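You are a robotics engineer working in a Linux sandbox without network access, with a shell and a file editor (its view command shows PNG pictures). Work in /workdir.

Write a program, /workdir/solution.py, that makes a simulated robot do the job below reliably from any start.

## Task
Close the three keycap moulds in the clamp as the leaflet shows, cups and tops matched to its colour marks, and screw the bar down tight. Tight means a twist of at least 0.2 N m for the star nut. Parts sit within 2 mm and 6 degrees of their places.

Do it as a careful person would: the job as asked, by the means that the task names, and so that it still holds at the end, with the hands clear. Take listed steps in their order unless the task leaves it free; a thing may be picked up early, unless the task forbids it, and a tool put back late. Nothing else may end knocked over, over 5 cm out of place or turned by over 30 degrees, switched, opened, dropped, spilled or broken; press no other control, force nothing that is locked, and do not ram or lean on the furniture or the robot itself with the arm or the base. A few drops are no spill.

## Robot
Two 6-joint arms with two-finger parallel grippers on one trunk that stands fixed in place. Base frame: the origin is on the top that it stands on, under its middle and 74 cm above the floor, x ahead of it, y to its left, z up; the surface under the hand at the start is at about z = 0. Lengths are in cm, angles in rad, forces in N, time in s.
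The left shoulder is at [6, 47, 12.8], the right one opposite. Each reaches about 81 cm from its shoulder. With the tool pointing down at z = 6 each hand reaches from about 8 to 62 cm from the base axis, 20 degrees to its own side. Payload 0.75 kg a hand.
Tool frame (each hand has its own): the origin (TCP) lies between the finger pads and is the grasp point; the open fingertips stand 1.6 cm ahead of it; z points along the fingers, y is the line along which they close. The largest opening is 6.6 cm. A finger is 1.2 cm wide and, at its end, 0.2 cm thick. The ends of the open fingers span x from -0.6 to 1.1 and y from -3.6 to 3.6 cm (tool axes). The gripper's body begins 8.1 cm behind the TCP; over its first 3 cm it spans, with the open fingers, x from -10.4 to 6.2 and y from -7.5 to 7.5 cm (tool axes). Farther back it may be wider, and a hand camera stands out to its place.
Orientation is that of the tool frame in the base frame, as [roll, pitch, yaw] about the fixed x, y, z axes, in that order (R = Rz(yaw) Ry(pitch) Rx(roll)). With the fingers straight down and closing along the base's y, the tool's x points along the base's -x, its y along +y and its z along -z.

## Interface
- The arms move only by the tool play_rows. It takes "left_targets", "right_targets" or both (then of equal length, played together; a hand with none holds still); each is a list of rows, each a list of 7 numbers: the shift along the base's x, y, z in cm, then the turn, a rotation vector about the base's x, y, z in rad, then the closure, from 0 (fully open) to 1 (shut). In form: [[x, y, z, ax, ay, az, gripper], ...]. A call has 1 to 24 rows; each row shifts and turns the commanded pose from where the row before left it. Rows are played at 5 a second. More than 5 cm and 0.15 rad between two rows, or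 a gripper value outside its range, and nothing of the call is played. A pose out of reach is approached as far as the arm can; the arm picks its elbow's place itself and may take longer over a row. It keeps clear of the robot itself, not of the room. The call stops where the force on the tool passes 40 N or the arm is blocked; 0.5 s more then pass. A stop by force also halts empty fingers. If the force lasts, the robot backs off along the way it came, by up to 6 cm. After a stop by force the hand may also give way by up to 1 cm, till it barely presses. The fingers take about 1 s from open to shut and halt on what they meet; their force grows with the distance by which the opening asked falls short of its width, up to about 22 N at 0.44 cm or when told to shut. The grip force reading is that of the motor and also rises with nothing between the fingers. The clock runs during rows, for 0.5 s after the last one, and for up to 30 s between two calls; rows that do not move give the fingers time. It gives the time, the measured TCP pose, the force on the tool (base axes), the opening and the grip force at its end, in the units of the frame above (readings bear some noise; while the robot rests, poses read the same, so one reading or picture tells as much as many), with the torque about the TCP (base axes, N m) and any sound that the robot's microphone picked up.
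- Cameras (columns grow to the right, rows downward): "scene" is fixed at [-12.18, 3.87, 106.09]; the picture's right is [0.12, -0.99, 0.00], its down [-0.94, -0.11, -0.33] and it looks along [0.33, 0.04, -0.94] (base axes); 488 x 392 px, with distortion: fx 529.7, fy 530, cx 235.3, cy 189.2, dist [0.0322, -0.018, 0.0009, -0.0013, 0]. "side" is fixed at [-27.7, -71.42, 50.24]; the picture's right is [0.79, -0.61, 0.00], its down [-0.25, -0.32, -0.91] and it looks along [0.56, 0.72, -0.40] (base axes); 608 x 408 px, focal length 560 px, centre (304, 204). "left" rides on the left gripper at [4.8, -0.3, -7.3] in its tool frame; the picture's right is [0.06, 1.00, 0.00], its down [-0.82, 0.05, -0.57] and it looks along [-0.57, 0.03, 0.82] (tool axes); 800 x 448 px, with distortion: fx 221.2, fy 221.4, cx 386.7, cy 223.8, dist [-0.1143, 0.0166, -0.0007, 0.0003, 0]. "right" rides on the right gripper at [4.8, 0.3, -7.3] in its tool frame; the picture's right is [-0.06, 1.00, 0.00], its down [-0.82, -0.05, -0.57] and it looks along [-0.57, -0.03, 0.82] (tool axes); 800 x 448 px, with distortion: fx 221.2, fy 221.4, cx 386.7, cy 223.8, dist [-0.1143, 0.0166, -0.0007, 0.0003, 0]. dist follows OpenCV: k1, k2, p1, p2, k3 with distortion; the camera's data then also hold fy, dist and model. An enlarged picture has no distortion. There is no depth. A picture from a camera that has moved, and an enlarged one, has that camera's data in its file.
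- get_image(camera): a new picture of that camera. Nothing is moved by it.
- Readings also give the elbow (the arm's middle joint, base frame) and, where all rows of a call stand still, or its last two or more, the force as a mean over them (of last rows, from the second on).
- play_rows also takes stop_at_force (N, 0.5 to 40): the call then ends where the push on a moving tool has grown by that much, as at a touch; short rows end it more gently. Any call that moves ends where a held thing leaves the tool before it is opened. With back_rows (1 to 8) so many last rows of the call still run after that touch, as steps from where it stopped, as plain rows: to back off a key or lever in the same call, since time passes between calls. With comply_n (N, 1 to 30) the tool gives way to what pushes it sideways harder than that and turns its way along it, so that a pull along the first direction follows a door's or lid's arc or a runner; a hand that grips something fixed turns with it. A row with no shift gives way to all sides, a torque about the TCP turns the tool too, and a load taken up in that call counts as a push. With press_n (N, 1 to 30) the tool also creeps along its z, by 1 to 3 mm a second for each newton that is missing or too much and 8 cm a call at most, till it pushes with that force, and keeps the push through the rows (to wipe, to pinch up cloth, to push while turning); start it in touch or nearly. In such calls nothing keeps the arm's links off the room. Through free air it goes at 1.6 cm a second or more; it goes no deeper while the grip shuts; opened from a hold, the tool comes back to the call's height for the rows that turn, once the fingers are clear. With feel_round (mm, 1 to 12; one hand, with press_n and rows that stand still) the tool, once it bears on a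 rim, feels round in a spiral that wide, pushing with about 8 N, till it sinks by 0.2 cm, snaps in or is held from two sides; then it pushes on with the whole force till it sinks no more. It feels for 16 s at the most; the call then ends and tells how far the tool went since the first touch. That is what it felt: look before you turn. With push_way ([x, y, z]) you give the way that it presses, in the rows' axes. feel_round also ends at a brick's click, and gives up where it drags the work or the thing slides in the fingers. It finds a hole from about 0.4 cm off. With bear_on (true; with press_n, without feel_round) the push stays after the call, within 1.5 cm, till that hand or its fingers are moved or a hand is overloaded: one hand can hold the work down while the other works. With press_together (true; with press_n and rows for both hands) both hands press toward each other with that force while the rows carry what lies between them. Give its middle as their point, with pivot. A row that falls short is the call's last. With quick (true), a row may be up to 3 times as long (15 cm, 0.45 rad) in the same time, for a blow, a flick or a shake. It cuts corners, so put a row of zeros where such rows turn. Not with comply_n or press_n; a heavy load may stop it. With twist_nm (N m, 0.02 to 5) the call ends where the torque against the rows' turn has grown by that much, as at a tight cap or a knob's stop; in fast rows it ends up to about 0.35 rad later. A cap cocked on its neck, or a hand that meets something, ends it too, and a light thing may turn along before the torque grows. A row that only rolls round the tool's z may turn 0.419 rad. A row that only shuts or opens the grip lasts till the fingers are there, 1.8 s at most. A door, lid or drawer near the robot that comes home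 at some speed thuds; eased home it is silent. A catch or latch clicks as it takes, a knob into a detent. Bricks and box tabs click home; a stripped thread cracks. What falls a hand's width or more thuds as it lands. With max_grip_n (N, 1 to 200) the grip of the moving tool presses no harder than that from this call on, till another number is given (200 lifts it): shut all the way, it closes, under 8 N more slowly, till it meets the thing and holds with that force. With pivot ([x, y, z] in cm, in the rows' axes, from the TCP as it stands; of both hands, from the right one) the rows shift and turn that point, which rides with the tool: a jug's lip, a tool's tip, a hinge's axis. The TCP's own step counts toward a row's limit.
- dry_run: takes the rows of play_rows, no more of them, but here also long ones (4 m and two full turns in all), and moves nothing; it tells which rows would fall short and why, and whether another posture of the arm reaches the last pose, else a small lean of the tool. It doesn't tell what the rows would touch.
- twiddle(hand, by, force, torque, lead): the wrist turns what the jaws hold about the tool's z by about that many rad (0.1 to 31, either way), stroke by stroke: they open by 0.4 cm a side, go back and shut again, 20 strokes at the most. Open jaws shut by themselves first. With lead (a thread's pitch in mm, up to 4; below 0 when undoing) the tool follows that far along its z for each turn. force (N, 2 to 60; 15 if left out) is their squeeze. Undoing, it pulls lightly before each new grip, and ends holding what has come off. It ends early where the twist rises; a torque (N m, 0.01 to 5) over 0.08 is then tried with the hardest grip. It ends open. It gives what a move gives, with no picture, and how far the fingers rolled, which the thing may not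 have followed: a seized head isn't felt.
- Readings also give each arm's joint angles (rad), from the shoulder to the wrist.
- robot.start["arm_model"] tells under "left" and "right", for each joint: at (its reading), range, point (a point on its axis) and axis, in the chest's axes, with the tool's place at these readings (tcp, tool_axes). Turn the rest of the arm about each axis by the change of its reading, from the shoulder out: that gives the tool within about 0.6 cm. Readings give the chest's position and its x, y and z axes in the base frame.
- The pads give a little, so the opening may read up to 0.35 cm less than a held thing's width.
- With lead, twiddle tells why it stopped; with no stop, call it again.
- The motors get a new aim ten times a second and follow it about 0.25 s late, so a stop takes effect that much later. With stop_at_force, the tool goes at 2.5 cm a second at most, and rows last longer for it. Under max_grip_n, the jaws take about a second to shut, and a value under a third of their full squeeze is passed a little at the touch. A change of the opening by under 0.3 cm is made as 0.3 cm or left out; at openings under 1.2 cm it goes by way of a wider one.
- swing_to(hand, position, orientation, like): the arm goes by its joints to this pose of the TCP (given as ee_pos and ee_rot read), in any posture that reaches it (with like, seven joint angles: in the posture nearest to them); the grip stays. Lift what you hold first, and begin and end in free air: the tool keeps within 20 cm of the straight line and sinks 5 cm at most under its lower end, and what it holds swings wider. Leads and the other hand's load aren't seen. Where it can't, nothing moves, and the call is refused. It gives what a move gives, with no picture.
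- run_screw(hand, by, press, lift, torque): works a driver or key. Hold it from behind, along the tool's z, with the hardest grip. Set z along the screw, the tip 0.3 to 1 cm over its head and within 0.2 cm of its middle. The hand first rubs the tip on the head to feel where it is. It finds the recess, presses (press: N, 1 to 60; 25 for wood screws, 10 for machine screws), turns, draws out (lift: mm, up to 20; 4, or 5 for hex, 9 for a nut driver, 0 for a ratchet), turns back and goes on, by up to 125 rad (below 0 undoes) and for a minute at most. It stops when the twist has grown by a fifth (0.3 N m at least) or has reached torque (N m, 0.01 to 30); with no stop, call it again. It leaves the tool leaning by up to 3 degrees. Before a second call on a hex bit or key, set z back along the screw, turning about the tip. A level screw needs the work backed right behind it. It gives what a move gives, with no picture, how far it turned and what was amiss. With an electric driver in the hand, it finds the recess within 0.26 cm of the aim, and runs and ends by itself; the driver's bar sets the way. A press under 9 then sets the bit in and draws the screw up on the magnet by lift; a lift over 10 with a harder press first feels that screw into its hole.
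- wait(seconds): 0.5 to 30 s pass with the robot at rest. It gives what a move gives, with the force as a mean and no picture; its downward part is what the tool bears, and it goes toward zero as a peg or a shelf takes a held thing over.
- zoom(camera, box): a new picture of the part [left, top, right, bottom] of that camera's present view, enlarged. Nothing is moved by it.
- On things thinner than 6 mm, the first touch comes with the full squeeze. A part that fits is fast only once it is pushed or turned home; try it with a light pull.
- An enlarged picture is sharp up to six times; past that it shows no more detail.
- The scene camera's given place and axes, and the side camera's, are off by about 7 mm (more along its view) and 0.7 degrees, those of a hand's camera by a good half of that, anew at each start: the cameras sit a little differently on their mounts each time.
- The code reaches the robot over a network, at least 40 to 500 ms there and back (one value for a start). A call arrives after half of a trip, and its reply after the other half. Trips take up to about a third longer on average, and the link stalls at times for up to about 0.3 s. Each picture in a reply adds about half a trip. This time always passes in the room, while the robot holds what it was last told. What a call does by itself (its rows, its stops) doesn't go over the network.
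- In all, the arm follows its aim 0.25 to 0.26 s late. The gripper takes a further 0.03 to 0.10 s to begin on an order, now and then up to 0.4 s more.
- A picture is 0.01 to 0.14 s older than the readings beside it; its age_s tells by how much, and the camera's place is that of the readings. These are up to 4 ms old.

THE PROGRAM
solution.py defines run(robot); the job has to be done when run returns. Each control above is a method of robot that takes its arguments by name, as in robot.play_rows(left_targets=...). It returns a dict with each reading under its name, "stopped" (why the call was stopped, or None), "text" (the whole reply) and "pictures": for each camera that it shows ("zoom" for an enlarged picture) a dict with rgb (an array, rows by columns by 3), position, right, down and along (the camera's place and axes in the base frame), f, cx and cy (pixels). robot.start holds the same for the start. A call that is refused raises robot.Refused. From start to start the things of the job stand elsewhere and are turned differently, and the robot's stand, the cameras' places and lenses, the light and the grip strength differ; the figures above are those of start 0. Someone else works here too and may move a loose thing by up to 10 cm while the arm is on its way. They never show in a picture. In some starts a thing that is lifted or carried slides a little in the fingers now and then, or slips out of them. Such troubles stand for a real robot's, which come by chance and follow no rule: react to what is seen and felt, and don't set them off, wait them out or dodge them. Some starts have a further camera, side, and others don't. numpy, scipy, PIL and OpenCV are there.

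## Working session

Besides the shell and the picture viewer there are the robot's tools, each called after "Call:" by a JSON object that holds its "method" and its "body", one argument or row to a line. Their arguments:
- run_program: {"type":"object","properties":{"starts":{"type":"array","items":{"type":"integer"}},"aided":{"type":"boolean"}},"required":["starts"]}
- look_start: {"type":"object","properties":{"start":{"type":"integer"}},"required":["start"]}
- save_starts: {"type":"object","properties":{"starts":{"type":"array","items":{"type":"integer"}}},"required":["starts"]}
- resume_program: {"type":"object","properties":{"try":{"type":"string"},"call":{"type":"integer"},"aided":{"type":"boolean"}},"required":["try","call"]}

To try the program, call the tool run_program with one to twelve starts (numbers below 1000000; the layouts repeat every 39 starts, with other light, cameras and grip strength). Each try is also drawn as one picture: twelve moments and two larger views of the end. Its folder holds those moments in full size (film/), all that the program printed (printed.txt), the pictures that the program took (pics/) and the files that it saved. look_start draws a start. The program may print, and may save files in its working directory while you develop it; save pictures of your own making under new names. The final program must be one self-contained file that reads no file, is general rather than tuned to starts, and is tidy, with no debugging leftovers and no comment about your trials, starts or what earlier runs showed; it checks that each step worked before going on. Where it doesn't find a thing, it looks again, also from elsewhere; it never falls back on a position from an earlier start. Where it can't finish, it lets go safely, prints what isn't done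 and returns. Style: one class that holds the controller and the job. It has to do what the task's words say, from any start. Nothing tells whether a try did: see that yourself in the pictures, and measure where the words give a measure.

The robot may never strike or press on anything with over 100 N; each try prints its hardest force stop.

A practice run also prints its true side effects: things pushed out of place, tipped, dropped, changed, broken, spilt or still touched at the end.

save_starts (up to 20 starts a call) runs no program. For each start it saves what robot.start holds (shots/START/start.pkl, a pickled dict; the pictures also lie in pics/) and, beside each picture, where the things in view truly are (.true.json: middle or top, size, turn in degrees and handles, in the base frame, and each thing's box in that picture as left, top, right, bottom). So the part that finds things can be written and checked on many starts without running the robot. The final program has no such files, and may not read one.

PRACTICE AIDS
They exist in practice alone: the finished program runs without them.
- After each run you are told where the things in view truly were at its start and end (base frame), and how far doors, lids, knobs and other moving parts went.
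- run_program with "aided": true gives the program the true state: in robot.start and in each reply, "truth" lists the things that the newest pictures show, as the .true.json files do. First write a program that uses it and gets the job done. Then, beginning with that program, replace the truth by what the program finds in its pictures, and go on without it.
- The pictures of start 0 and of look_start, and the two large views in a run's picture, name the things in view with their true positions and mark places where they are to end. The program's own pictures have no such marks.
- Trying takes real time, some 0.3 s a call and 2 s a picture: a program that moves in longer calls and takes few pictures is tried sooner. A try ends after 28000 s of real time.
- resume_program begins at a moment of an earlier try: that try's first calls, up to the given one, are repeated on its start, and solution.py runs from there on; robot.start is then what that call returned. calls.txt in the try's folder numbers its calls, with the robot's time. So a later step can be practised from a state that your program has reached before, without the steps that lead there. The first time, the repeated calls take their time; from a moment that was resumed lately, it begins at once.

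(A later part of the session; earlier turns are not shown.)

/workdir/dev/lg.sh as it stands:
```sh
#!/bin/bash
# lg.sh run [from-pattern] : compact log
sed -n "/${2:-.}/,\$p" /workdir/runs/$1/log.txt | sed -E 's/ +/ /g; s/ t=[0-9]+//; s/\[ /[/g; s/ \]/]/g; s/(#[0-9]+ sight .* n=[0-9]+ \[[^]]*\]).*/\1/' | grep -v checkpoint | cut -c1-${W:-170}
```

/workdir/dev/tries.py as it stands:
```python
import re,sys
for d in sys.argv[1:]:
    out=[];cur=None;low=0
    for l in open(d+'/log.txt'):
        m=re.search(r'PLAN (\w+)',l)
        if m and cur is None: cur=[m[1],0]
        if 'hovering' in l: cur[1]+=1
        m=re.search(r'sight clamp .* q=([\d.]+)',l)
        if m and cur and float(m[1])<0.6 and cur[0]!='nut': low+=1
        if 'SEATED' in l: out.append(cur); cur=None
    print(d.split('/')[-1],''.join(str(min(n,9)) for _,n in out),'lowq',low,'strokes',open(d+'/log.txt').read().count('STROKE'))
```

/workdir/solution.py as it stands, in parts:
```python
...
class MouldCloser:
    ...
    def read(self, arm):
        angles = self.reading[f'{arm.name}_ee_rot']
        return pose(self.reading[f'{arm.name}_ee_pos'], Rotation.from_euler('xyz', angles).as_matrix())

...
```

Call:
{"method": "run_program", "body": {
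  "starts": [189,179,199,192,161,167,177,190,228,162,163,164]
}}

```text
start 189: the program ran to its end; ended at 2773 s after 1624 calls; force stops 0; side effects: none; picture: runs/080_start189/film.png
truly, at the start (base frame, cm): mould clamp middle [20.3, -19.9, 3.5], turned 164.0 degrees; mould cup middle [12.8, 14.0, 1.4], turned -86.0 degrees; mould cup middle [18.2, 30.3, 1.4], turned -3.0 degrees; mould cup middle [33.2, 21.8, 1.4], turned -48.0 degrees; stem core middle [27.9, -8.4, 1.2], turned -166.0 degrees; stem core middle [17.2, -36.6, 1.2], turned 25.0 degrees; stem core middle [39.7, -26.5, 1.2], turned -126.0 degrees; mould top middle [44.8, -6.7, 0.8], turned 96.0 degrees; mould top middle [20.6, 6.5, 0.8], turned 99.0 degrees; mould top middle [47.8, -23.7, 0.8], turned -82.0 degrees; pressure bar middle [33.5, 0.0, 0.5], turned -90.0 degrees; star nut middle [21.8, -8.8, 0.7], turned 22.0 degrees; star nut middle [28.7, 2.3, 0.7], turned 84.0 degrees; volume knob middle [34.2, 45.1, 0.8], turned -90.0 degrees; pad keycap middle [34.2, 49.9, 0.6], turned -93.0 degrees; pad keycap middle [34.2, 54.7, 0.6], turned -87.0 degrees
truly, at the end (base frame, cm): mould clamp middle [20.0, -20.8, 3.5], turned 164.0 degrees; mould cup middle [20.0, -20.8, 2.2], turned -16.0 degrees; mould cup middle [14.3, -19.1, 2.2], turned -16.0 degrees; mould cup middle [25.8, -22.4, 2.2], turned -16.0 degrees; stem core middle [20.0, -20.8, 3.1], turned 74.0 degrees; stem core middle [14.3, -19.1, 3.1], turned -16.0 degrees; stem core middle [25.8, -22.4, 3.1], turned 164.0 degrees; mould top middle [14.3, -19.1, 3.8], turned 164.0 degrees; mould top middle [25.8, -22.4, 3.8], turned 164.0 degrees; mould top middle [20.0, -20.7, 3.8], turned 164.0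 degrees; pressure bar middle [20.1, -20.8, 5.1], turned 164.0 degrees; star nut middle [10.2, -18.0, 6.3], turned 46.0 degrees; star nut middle [29.8, -23.6, 6.2], turned -32.0 degrees; pad switch middle [19.8, 54.7, 0.8], turned -91.0 degrees; pad switch middle [24.6, 54.7, 0.8], turned -84.0 degrees; pad switch middle [19.8, 59.5, 0.8], turned -96.0 degrees
The moulds are closed and both nuts are tight.

start 179: the program ran to its end; ended at 1817 s after 1250 calls; force stops 0; side effects: none; picture: runs/080_start179/film.png
truly, at the start (base frame, cm): mould clamp middle [23.7, 7.1, 3.5], turned -100.0 degrees; mould cup middle [32.0, 44.6, 1.4], turned 44.0 degrees; mould cup middle [4.4, 14.2, 1.4], turned 32.0 degrees; mould cup middle [13.9, 6.9, 1.4], turned 99.0 degrees; stem core middle [22.0, -12.2, 1.2], turned -105.0 degrees; stem core middle [34.0, 26.7, 1.2], turned 22.0 degrees; stem core middle [6.6, 5.6, 1.2], turned -140.0 degrees; mould top middle [42.5, 4.3, 0.8], turned -90.0 degrees; mould top middle [8.3, -7.2, 0.8], turned 17.0 degrees; mould top middle [34.3, -23.0, 0.8], turned -67.0 degrees; pressure bar middle [34.6, 7.1, 0.5], turned -89.0 degrees; star nut middle [23.4, 35.2, 0.7], turned 97.0 degrees; star nut middle [41.3, -4.3, 0.7], turned -68.0 degrees; mould leaflet middle [48.5, 30.5, 13.3], turned -92.0 degrees
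truly, at the end (base frame, cm): mould clamp middle [22.9, 7.1, 3.5], turned -101.0 degrees; mould cup middle [22.9, 7.1, 2.2], turned 79.0 degrees; mould cup middle [21.8, 1.2, 2.2], turned 79.0 degrees; mould cup middle [24.0, 13.0, 2.2], turned 79.0 degrees; stem core middle [21.8, 1.1, 3.1], turned -101.0 degrees; stem core middle [23.0, 7.1, 3.1], turned 169.0 degrees; stem core middle [24.0, 13.0, 3.1], turned 169.0 degrees; mould top middle [21.8, 1.2, 3.8], turned -101.0 degrees; mould top middle [24.0, 13.0, 3.8], turned -101.0 degrees; mould top middle [22.9, 7.1, 3.8], turned 79.0 degrees; pressure bar middle [23.0, 7.0, 5.1], turned 79.0 degrees; star nut middle [24.9, 17.1, 6.2], turned -77.0 degrees; star nut middle [21.0, -2.9, 6.2], turned -31.0 degrees; pad switch middle [19.8, 55.1, 0.8], turned -94.0 degrees; pad switch middle [19.8, 59.9, 0.8], turned -86.0 degrees; pad switch middle [24.6, 59.9, 0.8], turned -92.0 degrees
The moulds are closed and both nuts are tight.

start 199: the program ran to its end; ended at 1432 s after 1170 calls; force stops 0; side effects: none; picture: runs/080_start199/film.png
truly, at the start (base frame, cm): mould clamp middle [25.9, -0.5, 3.5], turned -93.0 degrees; mould cup middle [11.2, 5.9, 1.4], turned 109.0 degrees; mould cup middle [16.4, 23.6, 1.4], turned -130.0 degrees; mould cup middle [24.7, 30.8, 1.4], turned 21.0 degrees; stem core middle [18.3, -10.7, 1.2], turned 143.0 degrees; stem core middle [23.2, 20.6, 1.2], turned -27.0 degrees; stem core middle [17.6, 15.4, 1.2], turned -152.0 degrees; mould top middle [24.7, -39.7, 0.8], turned -123.0 degrees; mould top middle [12.7, -24.5, 0.8], turned -50.0 degrees; mould top middle [32.7, -22.4, 0.8], turned -11.0 degrees; pressure bar middle [33.9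, -1.8, 0.5], turned -94.0 degrees; star nut middle [9.7, 17.2, 0.7], turned -39.0 degrees; star nut middle [20.7, -24.7, 0.7], turned -29.0 degrees; mould leaflet middle [48.2, 19.9, 13.3], turned -89.0 degrees; volume knob middle [34.2, 45.1, 0.8], turned -90.0 degrees; pad keycap middle [29.4, 45.1, 0.6], turned -88.0 degrees
truly, at the end (base frame, cm): mould clamp middle [25.6, -0.2, 3.5], turned -92.0 degrees; mould cup middle [25.6, -0.1, 2.2], turned -92.0 degrees; mould cup middle [25.5, -6.2, 2.2], turned 89.0 degrees; mould cup middle [25.8, 5.8, 2.2], turned -92.0 degrees; stem core middle [25.5, -6.1, 3.1], turned 179.0 degrees; stem core middle [25.6, -0.1, 3.1], turned -92.0 degrees; stem core middle [25.8, 5.9, 3.1], turned 178.0 degrees; mould top middle [25.5, -6.1, 3.8], turned -92.0 degrees; mould top middle [25.7, 5.9, 3.8], turned 88.0 degrees; mould top middle [25.6, -0.1, 3.8], turned 88.0 degrees; pressure bar middle [25.6, -0.1, 5.1], turned -92.0 degrees; star nut middle [25.9, 10.0, 6.2], turned -82.0 degrees; star nut middle [25.3, -10.4, 6.3], turned 29.0 degrees; pad switch middle [19.8, 54.7, 0.8], turned -91.0 degrees; pad switch middle [24.6, 54.7, 0.8], turned -84.0 degrees; pad switch middle [19.8, 59.5, 0.8], turned -96.0 degrees
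The moulds are closed and both nuts are tight.

start 192: the program ran to its end; ended at 2026 s after 1424 calls; force stops 0; side effects: none; picture: runs/080_start192/film.png
truly, at the start (base frame, cm): mould clamp middle [17.7, -22.7, 3.5], turned 148.0 degrees; mould cup middle [20.4, 20.3, 1.4], turned -164.0 degrees; mould cup middle [34.4, 36.5, 1.4], turned -179.0 degrees; mould cup middle [25.8, 31.4, 1.4], turned -73.0 degrees; stem core middle [7.5, 20.4, 1.2], turned 93.0 degrees; stem core middle [12.6, 2.4, 1.2], turned -86.0 degrees; stem core middle [11.2, -6.1, 1.2], turned -72.0 degrees; mould top middle [19.3, 6.5, 0.8], turned -113.0 degrees; mould top middle [18.8, -9.4, 0.8], turned -10.0 degrees; mould top middle [44.7, -8.0, 0.8], turned -41.0 degrees; pressure bar middle [30.6, 10.3, 0.5], turned -107.0 degrees; star nut middle [19.4, 30.6, 0.7], turned -165.0 degrees; star nut middle [25.1, -6.0, 0.7], turned -150.0 degrees; mould leaflet middle [52.4, 25.9, 13.3], turned -88.0 degrees
truly, at the end (base frame, cm): mould clamp middle [17.5, -23.1, 3.5], turned 149.0 degrees; mould cup middle [17.4, -23.0, 2.2], turned -31.0 degrees; mould cup middle [12.3, -19.9, 2.2], turned -31.0 degrees; mould cup middle [22.5, -26.1, 2.2], turned -31.0 degrees; stem core middle [12.4, -19.8, 3.1], turned 59.0 degrees; stem core middle [17.5, -23.0, 3.1], turned 58.0 degrees; mould top middle [12.4, -19.9, 3.8], turned -31.0 degrees; mould top middle [22.6, -26.1, 3.8], turned -31.0 degrees; mould top middle [17.5, -23.0, 3.8], turned -32.0 degrees; pressure bar middle [17.6, -23.0, 5.1], turned 149.0 degrees; star nut middle [26.2, -28.4, 6.2], turned 27.0 degrees; star nut middle [8.8, -17.7, 6.3], turned 147.0 degrees; pad switch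 middle [19.8, 55.1, 0.8], turned -94.0 degrees; pad switch middle [19.8, 59.9, 0.8], turned -86.0 degrees; pad switch middle [24.6, 59.9, 0.8], turned -92.0 degrees; pad keycap middle [29.4, 55.1, 0.6], turned -88.0 degrees
Trying again: the cup is not where it was.
The moulds are closed and both nuts are tight.

start 161: the program ran to its end; ended at 2034 s after 1404 calls; force stops 0; side effects: none; picture: runs/080_start161/film.png
truly, at the start (base frame, cm): mould clamp middle [25.0, 0.0, 3.5], turned -90.0 degrees; mould cup middle [7.6, 11.1, 1.4], turned 115.0 degrees; mould cup middle [14.6, 21.0, 1.4], turned -73.0 degrees; mould cup middle [30.4, 22.0, 1.4], turned -153.0 degrees; stem core middle [16.5, -11.2, 1.2], turned -147.0 degrees; stem core middle [21.9, 29.3, 1.2], turned -29.0 degrees; stem core middle [27.5, -15.3, 1.2], turned -119.0 degrees; mould top middle [27.7, -21.8, 0.8], turned 10.0 degrees; mould top middle [34.9, -20.3, 0.8], turned 14.0 degrees; mould top middle [13.3, -1.8, 0.8], turned 47.0 degrees; pressure bar middle [46.5, -20.0, 0.5], turned -89.0 degrees; star nut middle [13.9, 33.4, 0.7], turned -45.0 degrees; star nut middle [31.5, -5.1, 0.7], turned -177.0 degrees; mould leaflet middle [48.0, 20.9, 13.3], turned -93.0 degrees; volume knob middle [34.2, 45.1, 0.8], turned -90.0 degrees; pad keycap middle [29.4, 45.1, 0.6], turned -88.0 degrees
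truly, at the end (base frame, cm): mould clamp middle [22.9, -1.8, 3.5], turned -97.0 degrees; mould cup middle [22.9, -1.9, 2.2], turned -97.0 degrees; mould cup middle [22.1, -7.7, 2.2], turned 83.0 degrees; mould cup middle [23.6, 4.2, 2.2], turned -97.0 degrees; stem core middle [22.2, -7.8, 3.1], turned -97.0 degrees; stem core middle [23.6, 4.2, 3.1], turned -97.0 degrees; stem core middle [22.9, -1.9, 3.1], turned 173.0 degrees; mould top middle [22.1, -7.8, 3.8], turned 83.0 degrees; mould top middle [23.6, 4.2, 3.8], turned -97.0 degrees; mould top middle [22.9, -1.9, 3.8], turned 83.0 degrees; pressure bar middle [23.0, -1.9, 5.1], turned -97.0 degrees; star nut middle [24.2, 8.3, 6.2], turned -36.0 degrees; star nut middle [21.6, -11.9, 6.2], turned 46.0 degrees; pad switch middle [19.8, 54.7, 0.8], turned -91.0 degrees; pad switch middle [24.6, 54.7, 0.8], turned -84.0 degrees; pad switch middle [19.8, 59.5, 0.8], turned -96.0 degrees
The moulds are closed and both nuts are tight.

start 167: the program ran to its end; ended at 1487 s after 1139 calls; force stops 0; side effects: none; picture: runs/080_start167/film.png
truly, at the start (base frame, cm): mould clamp middle [20.3, 7.4, 3.5], turned -88.0 degrees; mould cup middle [3.8, 20.3, 1.4], turned -129.0 degrees; mould cup middle [26.6, 39.1, 1.4], turned -122.0 degrees; mould cup middle [12.9, 11.2, 1.4], turned 176.0 degrees; stem core middle [15.5, -13.8, 1.2], turned 73.0 degrees; stem core middle [9.1, -11.7, 1.2], turned -27.0 degrees; stem core middle [34.9, -20.1, 1.2], turned -15.0 degrees; mould top middle [22.9, -19.0, 0.8], turned -145.0 degrees; mould top middle [12.1, -0.3, 0.8], turned 148.0 degrees; mould top middle [32.7, -7.7, 0.8], turned -178.0 degrees; pressure bar middle [30.2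, 13.4, 0.5], turned -89.0 degrees; star nut middle [19.5, 25.1, 0.7], turned 166.0 degrees; star nut middle [22.9, -9.1, 0.7], turned 145.0 degrees; mould leaflet middle [45.2, 27.3, 13.3], turned -93.0 degrees; folded green t-shirt middle [71.4, 13.6, 3.0], turned 91.0 degrees; green t-shirt middle [64.7, -20.0, 0.2], its own corners (two of the hem, then the upper outer ends) [[82.9, -6.5, 0.2], [82.9, -33.4, 0.5], [55.9, -40.9, 0.3], [55.9, 0.9, 0.3]], the middle of its top edge [48.6, -20.0, 0.2], 100% lying open
truly, at the end (base frame, cm): mould clamp middle [19.9, 7.6, 3.5], turned -90.0 degrees; mould cup middle [19.8, 7.7, 2.2], turned -90.0 degrees; mould cup middle [19.8, 1.6, 2.2], turned 90.0 degrees; mould cup middle [19.9, 13.7, 2.2], turned 90.0 degrees; stem core middle [19.8, 1.6, 3.1], turned 90.0 degrees; stem core middle [19.8, 7.6, 3.1], turned 180.0 degrees; stem core middle [19.9, 13.6, 3.1], turned 180.0 degrees; mould top middle [19.8, 1.6, 3.8], turned -90.0 degrees; mould top middle [19.9, 13.6, 3.8], turned 90.0 degrees; mould top middle [19.8, 7.6, 3.8], turned 90.0 degrees; pressure bar middle [19.9, 7.5, 5.1], turned -90.0 degrees; star nut middle [19.9, 17.8, 6.2], turned 25.0 degrees; star nut middle [19.8, -2.6, 6.2], turned 92.0 degrees; pad keycap middle [24.4, 55.1, 0.6], turned -88.0 degrees; pad switch middle [19.6, 59.9, 0.8], turned -92.0 degrees; pad keycap middle [24.4, 59.9, 0.6], turned -95.0 degrees
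Trying again: the core is not where it was.
The moulds are closed and both nuts are tight.

start 177: the program ran to its end; ended at 1858 s after 1166 calls; force stops 0; side effects: none; picture: runs/080_start177/film.png
truly, at the start (base frame, cm): mould clamp middle [26.6, 3.7, 3.5], turned -90.0 degrees; mould cup middle [31.4, 38.0, 1.4], turned -138.0 degrees; mould cup middle [8.1, 17.4, 1.4], turned -177.0 degrees; mould cup middle [25.7, 27.3, 1.4], turned 71.0 degrees; stem core middle [19.2, 10.3, 1.2], turned -97.0 degrees; stem core middle [18.3, 1.9, 1.2], turned -68.0 degrees; stem core middle [9.0, 7.9, 1.2], turned -152.0 degrees; mould top middle [32.0, -27.1, 0.8], turned 7.0 degrees; mould top middle [14.3, -31.8, 0.8], turned 94.0 degrees; mould top middle [22.3, -13.7, 0.8], turned 69.0 degrees; pressure bar middle [33.5, 0.0, 0.5], turned -90.0 degrees; star nut middle [15.5, 15.0, 0.7], turned 69.0 degrees; star nut middle [39.5, -12.7, 0.7], turned -104.0 degrees; mould leaflet middle [48.4, 18.2, 13.3], turned -93.0 degrees; volume knob middle [34.2, 45.1, 0.8], turned -90.0 degrees; pad keycap middle [29.4, 45.1, 0.6], turned -88.0 degrees
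truly, at the end (base frame, cm): mould clamp middle [25.5, 3.4, 3.5], turned -93.0 degrees; mould cup middle [25.5, 3.4, 2.2], turned -93.0 degrees; mould cup middle [25.2, -2.6, 2.2], turned 87.0 degrees; mould cup middle [25.8, 9.4, 2.2], turned 87.0 degrees; stem core middle [25.5, 3.4, 3.1], turned -93.0 degrees; stem core middle [25.8, 9.3, 3.1], turned -93.0 degrees; stem core middle [25.2, -2.6, 3.1], turned 87.0 degrees; mould top middle [25.2, -2.6, 3.8], turned 87.0 degrees; mould top middle [25.8, 9.3, 3.8], turned -93.0 degrees; mould top middle [25.5, 3.4, 3.8], turned -93.0 degrees; pressure bar middle [25.5, 3.3, 5.1], turned -93.0 degrees; star nut middle [26.0, 13.6, 6.2], turned 27.0 degrees; star nut middle [25.0, -6.8, 6.2], turned 32.0 degrees; pad switch middle [19.8, 54.7, 0.8], turned -91.0 degrees; pad switch middle [24.6, 54.7, 0.8], turned -84.0 degrees; pad switch middle [19.8, 59.5, 0.8], turned -96.0 degrees
The moulds are closed and both nuts are tight.

start 190: the program ran to its end; ended at 1698 s after 1221 calls; force stops 0; side effects: none; picture: runs/080_start190/film.png
truly, at the start (base frame, cm): mould clamp middle [26.3, 10.5, 3.5], turned -91.0 degrees; mould cup middle [41.0, 0.3, 1.4], turned 129.0 degrees; mould cup middle [15.7, 15.3, 1.4], turned -64.0 degrees; mould cup middle [5.0, 23.0, 1.4], turned 123.0 degrees; stem core middle [24.1, 27.9, 1.2], turned -180.0 degrees; stem core middle [18.2, 2.3, 1.2], turned -57.0 degrees; stem core middle [37.7, -12.1, 1.2], turned -72.0 degrees; mould top middle [20.5, -10.7, 0.8], turned -25.0 degrees; mould top middle [12.1, -11.7, 0.8], turned -116.0 degrees; mould top middle [47.2, -14.8, 0.8], turned 44.0 degrees; pressure bar middle [34.2, 7.8,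 0.5], turned -90.0 degrees; star nut middle [26.6, 35.3, 0.7], turned 140.0 degrees; star nut middle [30.0, -18.5, 0.7], turned -143.0 degrees; mould leaflet middle [48.6, 28.9, 13.3], turned -91.0 degrees
truly, at the end (base frame, cm): mould clamp middle [25.6, 11.0, 3.5], turned -93.0 degrees; mould cup middle [25.6, 11.0, 2.2], turned 87.0 degrees; mould cup middle [25.3, 5.0, 2.2], turned -92.0 degrees; mould cup middle [25.9, 17.0, 2.2], turned 87.0 degrees; stem core middle [25.8, 16.9, 3.1], turned 177.0 degrees; stem core middle [25.6, 11.0, 3.1], turned -93.0 degrees; stem core middle [25.4, 4.9, 3.1], turned 178.0 degrees; mould top middle [25.4, 4.9, 3.8], turned 87.0 degrees; mould top middle [25.9, 16.9, 3.8], turned 87.0 degrees; mould top middle [25.6, 11.0, 3.8], turned -93.0 degrees; pressure bar middle [25.6, 10.9, 5.1], turned 87.0 degrees; star nut middle [26.0, 21.1, 6.2], turned 87.0 degrees; star nut middle [25.1, 0.8, 6.2], turned -160.0 degrees; pad switch middle [19.8, 55.1, 0.8], turned -94.0 degrees; pad switch middle [24.6, 59.9, 0.8], turned -92.0 degrees; pad switch middle [19.8, 59.9, 0.8], turned -86.0 degrees
The moulds are closed and both nuts are tight.

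start 228: the program ran to its end; ended at 1969 s after 1632 calls; force stops 0; side effects: none; picture: runs/080_start228/film.png
truly, at the start (base frame, cm): mould clamp middle [20.3, -19.9, 3.5], turned 164.0 degrees; mould cup middle [12.8, 14.0, 1.4], turned -86.0 degrees; mould cup middle [18.2, 30.3, 1.4], turned -3.0 degrees; mould cup middle [33.2, 21.8, 1.4], turned -48.0 degrees; stem core middle [27.9, -8.4, 1.2], turned -166.0 degrees; stem core middle [17.2, -36.6, 1.2], turned 25.0 degrees; stem core middle [39.7, -26.5, 1.2], turned -126.0 degrees; mould top middle [44.8, -6.7, 0.8], turned 96.0 degrees; mould top middle [20.6, 6.5, 0.8], turned 99.0 degrees; mould top middle [47.8, -23.7, 0.8], turned -82.0 degrees; pressure bar middle [33.5, 0.0, 0.5], turned -90.0 degrees; star nut middle [21.8, -8.8, 0.7], turned 22.0 degrees; star nut middle [28.7, 2.3, 0.7], turned 84.0 degrees; mould leaflet middle [49.1, 19.3, 13.3], turned -90.0 degrees
truly, at the end (base frame, cm): mould clamp middle [20.0, -20.4, 3.5], turned 162.0 degrees; mould cup middle [20.0, -20.4, 2.2], turned -18.0 degrees; mould cup middle [14.3, -18.5, 2.2], turned -18.0 degrees; mould cup middle [25.6, -22.3, 2.2], turned -18.0 degrees; stem core middle [20.0, -20.4, 3.1], turned 72.0 degrees; stem core middle [14.4, -18.5, 3.1], turned -18.0 degrees; stem core middle [25.7, -22.3, 3.1], turned 162.0 degrees; mould top middle [14.4, -18.5, 3.8], turned 162.0 degrees; mould top middle [25.7, -22.3, 3.8], turned 162.0 degrees; mould top middle [20.0, -20.4, 3.8], turned 162.0 degrees; pressure bar middle [20.1, -20.4, 5.1], turned 162.0 degrees; star nut middle [29.7, -23.6, 6.2], turned -111.0 degrees; star nut middle [10.3, -17.3, 6.3], turned 55.0 degrees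; pad switch middle [24.6, 54.7, 0.8], turned -84.0 degrees; pad switch middle [19.8, 54.7, 0.8], turned -91.0 degrees; pad switch middle [24.6, 59.5, 0.8], turned -89.0 degrees
Trying again: the cup is not where it was.
The moulds are closed and both nuts are tight.

start 162: the program ran to its end; ended at 1552 s after 1194 calls; force stops 0; side effects: none; picture: runs/080_start162/film.png
truly, at the start (base frame, cm): mould clamp middle [22.7, 11.5, 3.5], turned -92.0 degrees; mould cup middle [8.1, 8.8, 1.4], turned -105.0 degrees; mould cup middle [7.2, 23.7, 1.4], turned -88.0 degrees; mould cup middle [25.2, 46.7, 1.4], turned -156.0 degrees; stem core middle [24.5, 32.8, 1.2], turned 44.0 degrees; stem core middle [15.5, -3.2, 1.2], turned -1.0 degrees; stem core middle [19.0, 27.3, 1.2], turned 31.0 degrees; mould top middle [40.2, -19.3, 0.8], turned 7.0 degrees; mould top middle [29.6, -25.7, 0.8], turned -24.0 degrees; mould top middle [39.7, -0.1, 0.8], turned 46.0 degrees; pressure bar middle [32.2, 3.1, 0.5], turned -94.0 degrees; star nut middle [30.6, 30.4, 0.7], turned 97.0 degrees; star nut middle [24.3, -11.8, 0.7], turned 174.0 degrees; mould leaflet middle [47.4, 34.4, 13.3], turned -88.0 degrees; pad keycap middle [29.4, 55.1, 0.6], turned -88.0 degrees; volume knob middle [34.2, 55.1, 0.8], turned -90.0 degrees
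truly, at the end (base frame, cm): mould clamp middle [22.1, 11.9, 3.5], turned -93.0 degrees; mould cup middle [22.1, 11.9, 2.2], turned 87.0 degrees; mould cup middle [21.8, 5.9, 2.2], turned -93.0 degrees; mould cup middle [22.4, 17.8, 2.2], turned 87.0 degrees; stem core middle [22.1, 11.9, 3.1], turned -3.0 degrees; stem core middle [22.4, 17.8, 3.1], turned -3.0 degrees; stem core middle [21.8, 5.8, 3.1], turned -3.0 degrees; mould top middle [21.8, 5.8, 3.8], turned 87.0 degrees; mould top middle [22.4, 17.8, 3.8], turned -93.0 degrees; mould top middle [22.1, 11.9, 3.8], turned -93.0 degrees; pressure bar middle [22.1, 11.8, 5.1], turned -93.0 degrees; star nut middle [22.6, 22.0, 6.2], turned 90.0 degrees; star nut middle [21.6, 1.7, 6.2], turned 151.0 degrees; pad switch middle [19.8, 55.1, 0.8], turned -94.0 degrees; pad switch middle [24.6, 59.9, 0.8], turned -92.0 degrees; pad switch middle [19.8, 59.9, 0.8], turned -86.0 degrees
The moulds are closed and both nuts are tight.

start 163: the program ran to its end; ended at 1785 s after 1143 calls; force stops 0; side effects: none; picture: runs/080_start163/film.png
truly, at the start (base frame, cm): mould clamp middle [21.1, -4.5, 3.5], turned -101.0 degrees; mould cup middle [20.6, -22.7, 1.4], turned -10.0 degrees; mould cup middle [9.5, -7.8, 1.4], turned -161.0 degrees; mould cup middle [8.5, 4.9, 1.4], turned 54.0 degrees; stem core middle [31.2, -15.5, 1.2], turned 86.0 degrees; stem core middle [16.5, 12.7, 1.2], turned 3.0 degrees; stem core middle [28.1, -20.9, 1.2], turned -164.0 degrees; mould top middle [29.3, -34.2, 0.8], turned 177.0 degrees; mould top middle [38.6, -42.1, 0.8], turned 96.0 degrees; mould top middle [10.0, -25.6, 0.8], turned -78.0 degrees; pressure bar middle [31.9, -0.3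, 0.5], turned -92.0 degrees; star nut middle [24.0, 12.5, 0.7], turned 130.0 degrees; star nut middle [16.1, -34.9, 0.7], turned 124.0 degrees; pad keycap middle [34.2, 44.9, 0.6], turned -93.0 degrees; pad keycap middle [34.2, 49.7, 0.6], turned -87.0 degrees; volume knob middle [34.2, 40.1, 0.8], turned -90.0 degrees
truly, at the end (base frame, cm): mould clamp middle [20.5, -4.1, 3.5], turned -99.0 degrees; mould cup middle [20.5, -4.1, 2.2], turned 81.0 degrees; mould cup middle [19.5, -10.0, 2.2], turned -99.0 degrees; mould cup middle [21.5, 1.8, 2.2], turned 81.0 degrees; stem core middle [19.5, -10.0, 3.1], turned 81.0 degrees; stem core middle [21.5, 1.8, 3.1], turned -10.0 degrees; stem core middle [20.5, -4.2, 3.1], turned -100.0 degrees; mould top middle [19.6, -10.0, 3.8], turned -99.0 degrees; mould top middle [21.5, 1.8, 3.8], turned 81.0 degrees; mould top middle [20.4, -4.2, 3.8], turned -99.0 degrees; pressure bar middle [20.6, -4.2, 5.1], turned -99.0 degrees; star nut middle [22.2, 5.9, 6.2], turned -48.0 degrees; star nut middle [18.8, -14.2, 6.2], turned 27.0 degrees; pad switch middle [19.8, 54.5, 0.8], turned -96.0 degrees; pad switch middle [24.6, 54.5, 0.8], turned -89.0 degrees; pad switch middle [19.8, 49.7, 0.8], turned -91.0 degrees
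The moulds are closed and both nuts are tight.

start 164: the program ran to its end; ended at 1752 s after 1264 calls; force stops 0; side effects: none; picture: runs/080_start164/film.png
truly, at the start (base frame, cm): mould clamp middle [23.6, 1.4, 3.5], turned -78.0 degrees; mould cup middle [13.1, -9.0, 1.4], turned 173.0 degrees; mould cup middle [13.4, 1.2, 1.4], turned 159.0 degrees; mould cup middle [18.0, 26.5, 1.4], turned -48.0 degrees; stem core middle [25.0, 33.2, 1.2], turned 70.0 degrees; stem core middle [7.2, 4.4, 1.2], turned -31.0 degrees; stem core middle [40.5, 15.1, 1.2], turned 135.0 degrees; mould top middle [44.3, -16.7, 0.8], turned -27.0 degrees; mould top middle [13.6, -26.8, 0.8], turned -144.0 degrees; mould top middle [6.9, -12.1, 0.8], turned 165.0 degrees; pressure bar middle [33.9, -7.9, 0.5], turned -94.0 degrees; star nut middle [18.6, 17.1, 0.7], turned 104.0 degrees; star nut middle [18.1, -15.1, 0.7], turned -150.0 degrees; mould leaflet middle [54.3, 14.6, 13.3], turned -89.0 degrees; pad keycap middle [29.4, 45.1, 0.6], turned -88.0 degrees; volume knob middle [34.2, 45.1, 0.8], turned -90.0 degrees
truly, at the end (base frame, cm): mould clamp middle [22.9, 2.2, 3.5], turned -84.0 degrees; mould cup middle [22.9, 2.2, 2.2], turned -84.0 degrees; mould cup middle [23.5, -3.7, 2.2], turned -84.0 degrees; mould cup middle [22.3, 8.2, 2.2], turned -84.0 degrees; stem core middle [22.8, 2.2, 3.1], turned 6.0 degrees; stem core middle [22.3, 8.2, 3.1], turned -174.0 degrees; mould top middle [23.5, -3.7, 3.8], turned 96.0 degrees; mould top middle [22.2, 8.2, 3.8], turned 96.0 degrees; mould top middle [22.8, 2.2, 3.8], turned 96.0 degrees; pressure bar middle [22.9, 2.3, 5.1], turned -84.0 degrees; star nut middle [21.9, 12.4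, 6.2], turned 41.0 degrees; star nut middle [23.9, -7.9, 6.3], turned 94.0 degrees; pad switch middle [24.6, 54.7, 0.8], turned -84.0 degrees; pad switch middle [19.8, 54.7, 0.8], turned -91.0 degrees; pad switch middle [24.6, 59.5, 0.8], turned -89.0 degrees; pad switch middle [19.8, 59.5, 0.8], turned -96.0 degrees
The moulds are closed and both nuts are tight.
```

```bash
cd /workdir; cp final_v4.py solution.py; python3 dev/tries.py runs/080_start*; for d in runs/080_start*; do echo $d; W=120 dev/lg.sh $(basename $d) | grep -B1 "anchor left" | cut -c1-110; done
```

```text
080_start161 111111111111 lowq 1 strokes 24
080_start162 111111121111 lowq 0 strokes 10
080_start163 111111111211 lowq 0 strokes 8
080_start164 111112112211 lowq 0 strokes 10
080_start167 111111112111 lowq 0 strokes 9
080_start177 111111121112 lowq 1 strokes 10
080_start179 111111111111 lowq 0 strokes 12
080_start189 111111116213 lowq 0 strokes 15
080_start190 111111111111 lowq 0 strokes 10
080_start192 111111111311 lowq 0 strokes 11
080_start199 111111121111 lowq 0 strokes 10
080_start228 111111822214 lowq 0 strokes 13
runs/080_start161
[23] #3 sight clamp [24.04 -0.4 0.07 1.33 1.36 89.61] q=0.74 n=1111 [0.18 0.14 0.46 0.37 0.43 0.12]
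[23] anchor left [0.258 1.266 0.] [0. 0. -0.046 0.005 0.019 -0.05]
runs/080_start162
[23] #3 sight clamp [23.45 11.55 -0. 0.05 -0.06 88.15] q=0.79 n=1108 [0.18 0.14 0.47 0.35 0.41 0.13]
[23] anchor left [0.47 -0.334 0.] [0. 0. 0.19 -0.066 -0.026 0.026]
runs/080_start163
[23] #3 sight clamp [20.61 -5.3 -0. -0.01 -0.01 79.32] q=0.76 n=1051 [0.19 0.16 0.53 0.34 0.43 0.14]
[23] anchor left [-0.034 -1. 0.] [0. 0. 0.001 -0.007 0.039 0.001]
runs/080_start164
[23] #3 sight clamp [23.7 0.91 -0.02 -0.27 -0.49 102.42] q=0.81 n=987 [0.15 0.16 0.5 0.39 0.4 0.11]
[23] anchor left [0.454 -0.323 0.] [0. 0. 0.268 -0.059 0.005 0.006]
runs/080_start167
[20] #3 sight clamp [19.75 7.13 0. 0.02 0.03 91.63] q=0.79 n=1104 [0.13 0.13 0.41 0.36 0.38 0.09]
[20] anchor left [-0.337 1.268 0.] [0. 0. -0.188 0.02 0.018 -0.02]
runs/080_start177
[20] #3 sight clamp [26.59 4.47 0.01 0.12 -0. 90.28] q=0.83 n=1090 [0.13 0.12 0.41 0.31 0.33 0.1]
[20] anchor left [-0.435 0.293 0.] [0. 0. 0.216 0.01 -0.039 -0.015]
runs/080_start179
[17] #3 sight clamp [23.52 8.09 0.06 0.63 0.31 80.08] q=0.77 n=1117 [0.17 0.13 0.46 0.34 0.45 0.12]
[17] anchor left [-0.197 0.69 0.] [0. 0. 0.2 0.008 -0.039 -0.033]
runs/080_start189
[26] #3 sight clamp [20.95 -19.18 -0.01 0.16 -0.03 164.69] q=0.82 n=1227 [0.09 0.34 0.34 0.19 0.16 0.15]
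[26] anchor left [0.36 2.805 0.] [0. 0. 0.489 -0.035 -0.048 0.049]
runs/080_start190
[20] #3 sight clamp [26.67 10.4 -0. -0.03 -0.07 88.57] q=0.76 n=1128 [0.18 0.13 0.44 0.35 0.39 0.13]
[20] anchor left [0.9 0.467 0.] [0. 0. 0.131 -0.06 -0.005 0.003]
runs/080_start192
[24] #3 sight clamp [17.75 -22.63 -0.01 -0.03 -0.02 147.23] q=0.82 n=1015 [0.12 0.52 0.49 0.23 0.17 0.17]
[24] anchor left [0.845 0.149 0.] [0. 0. 0.179 -0.008 -0.012 0.006]
runs/080_start199
[20] #3 sight clamp [25.24 -1.38 0. -0.02 0.01 87.16] q=0.84 n=978 [0.15 0.15 0.49 0.37 0.4 0.11]
[20] anchor left [-0.988 -0.894 0.] [0. 0. 0.249 -0.014 0.027 -0.028]
runs/080_start228
[20] #3 sight clamp [20.82 -19.21 -0.01 0.08 -0.03 164.] q=0.87 n=944 [0.1 0.35 0.38 0.21 0.17 0.17]
[20] anchor left [2.786 1.297 0.] [0. 0. 0.45 -0.031 -0.044 0.04]
```

```bash
cd /workdir && cmp solution.py final_v4.py && echo same && wc -l solution.py && python3 -c "import ast;ast.parse(open('solution.py').read());print('ok')" && grep -n "note\|open(\|imwrite\|pickle" solution.py | head
```

```text
same
1722 solution.py
ok
1282:        """Finds a part near where it was, or notes that it is lost."""
1321:        """Measures how the part sits between the fingers, and notes whether it could be made out."""
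1354:        """Goes straight down through the air, and notes what the force reads on that way."""
1525:        """After a mishap: notes what the hands have lost, and takes them up out of the work."""
```

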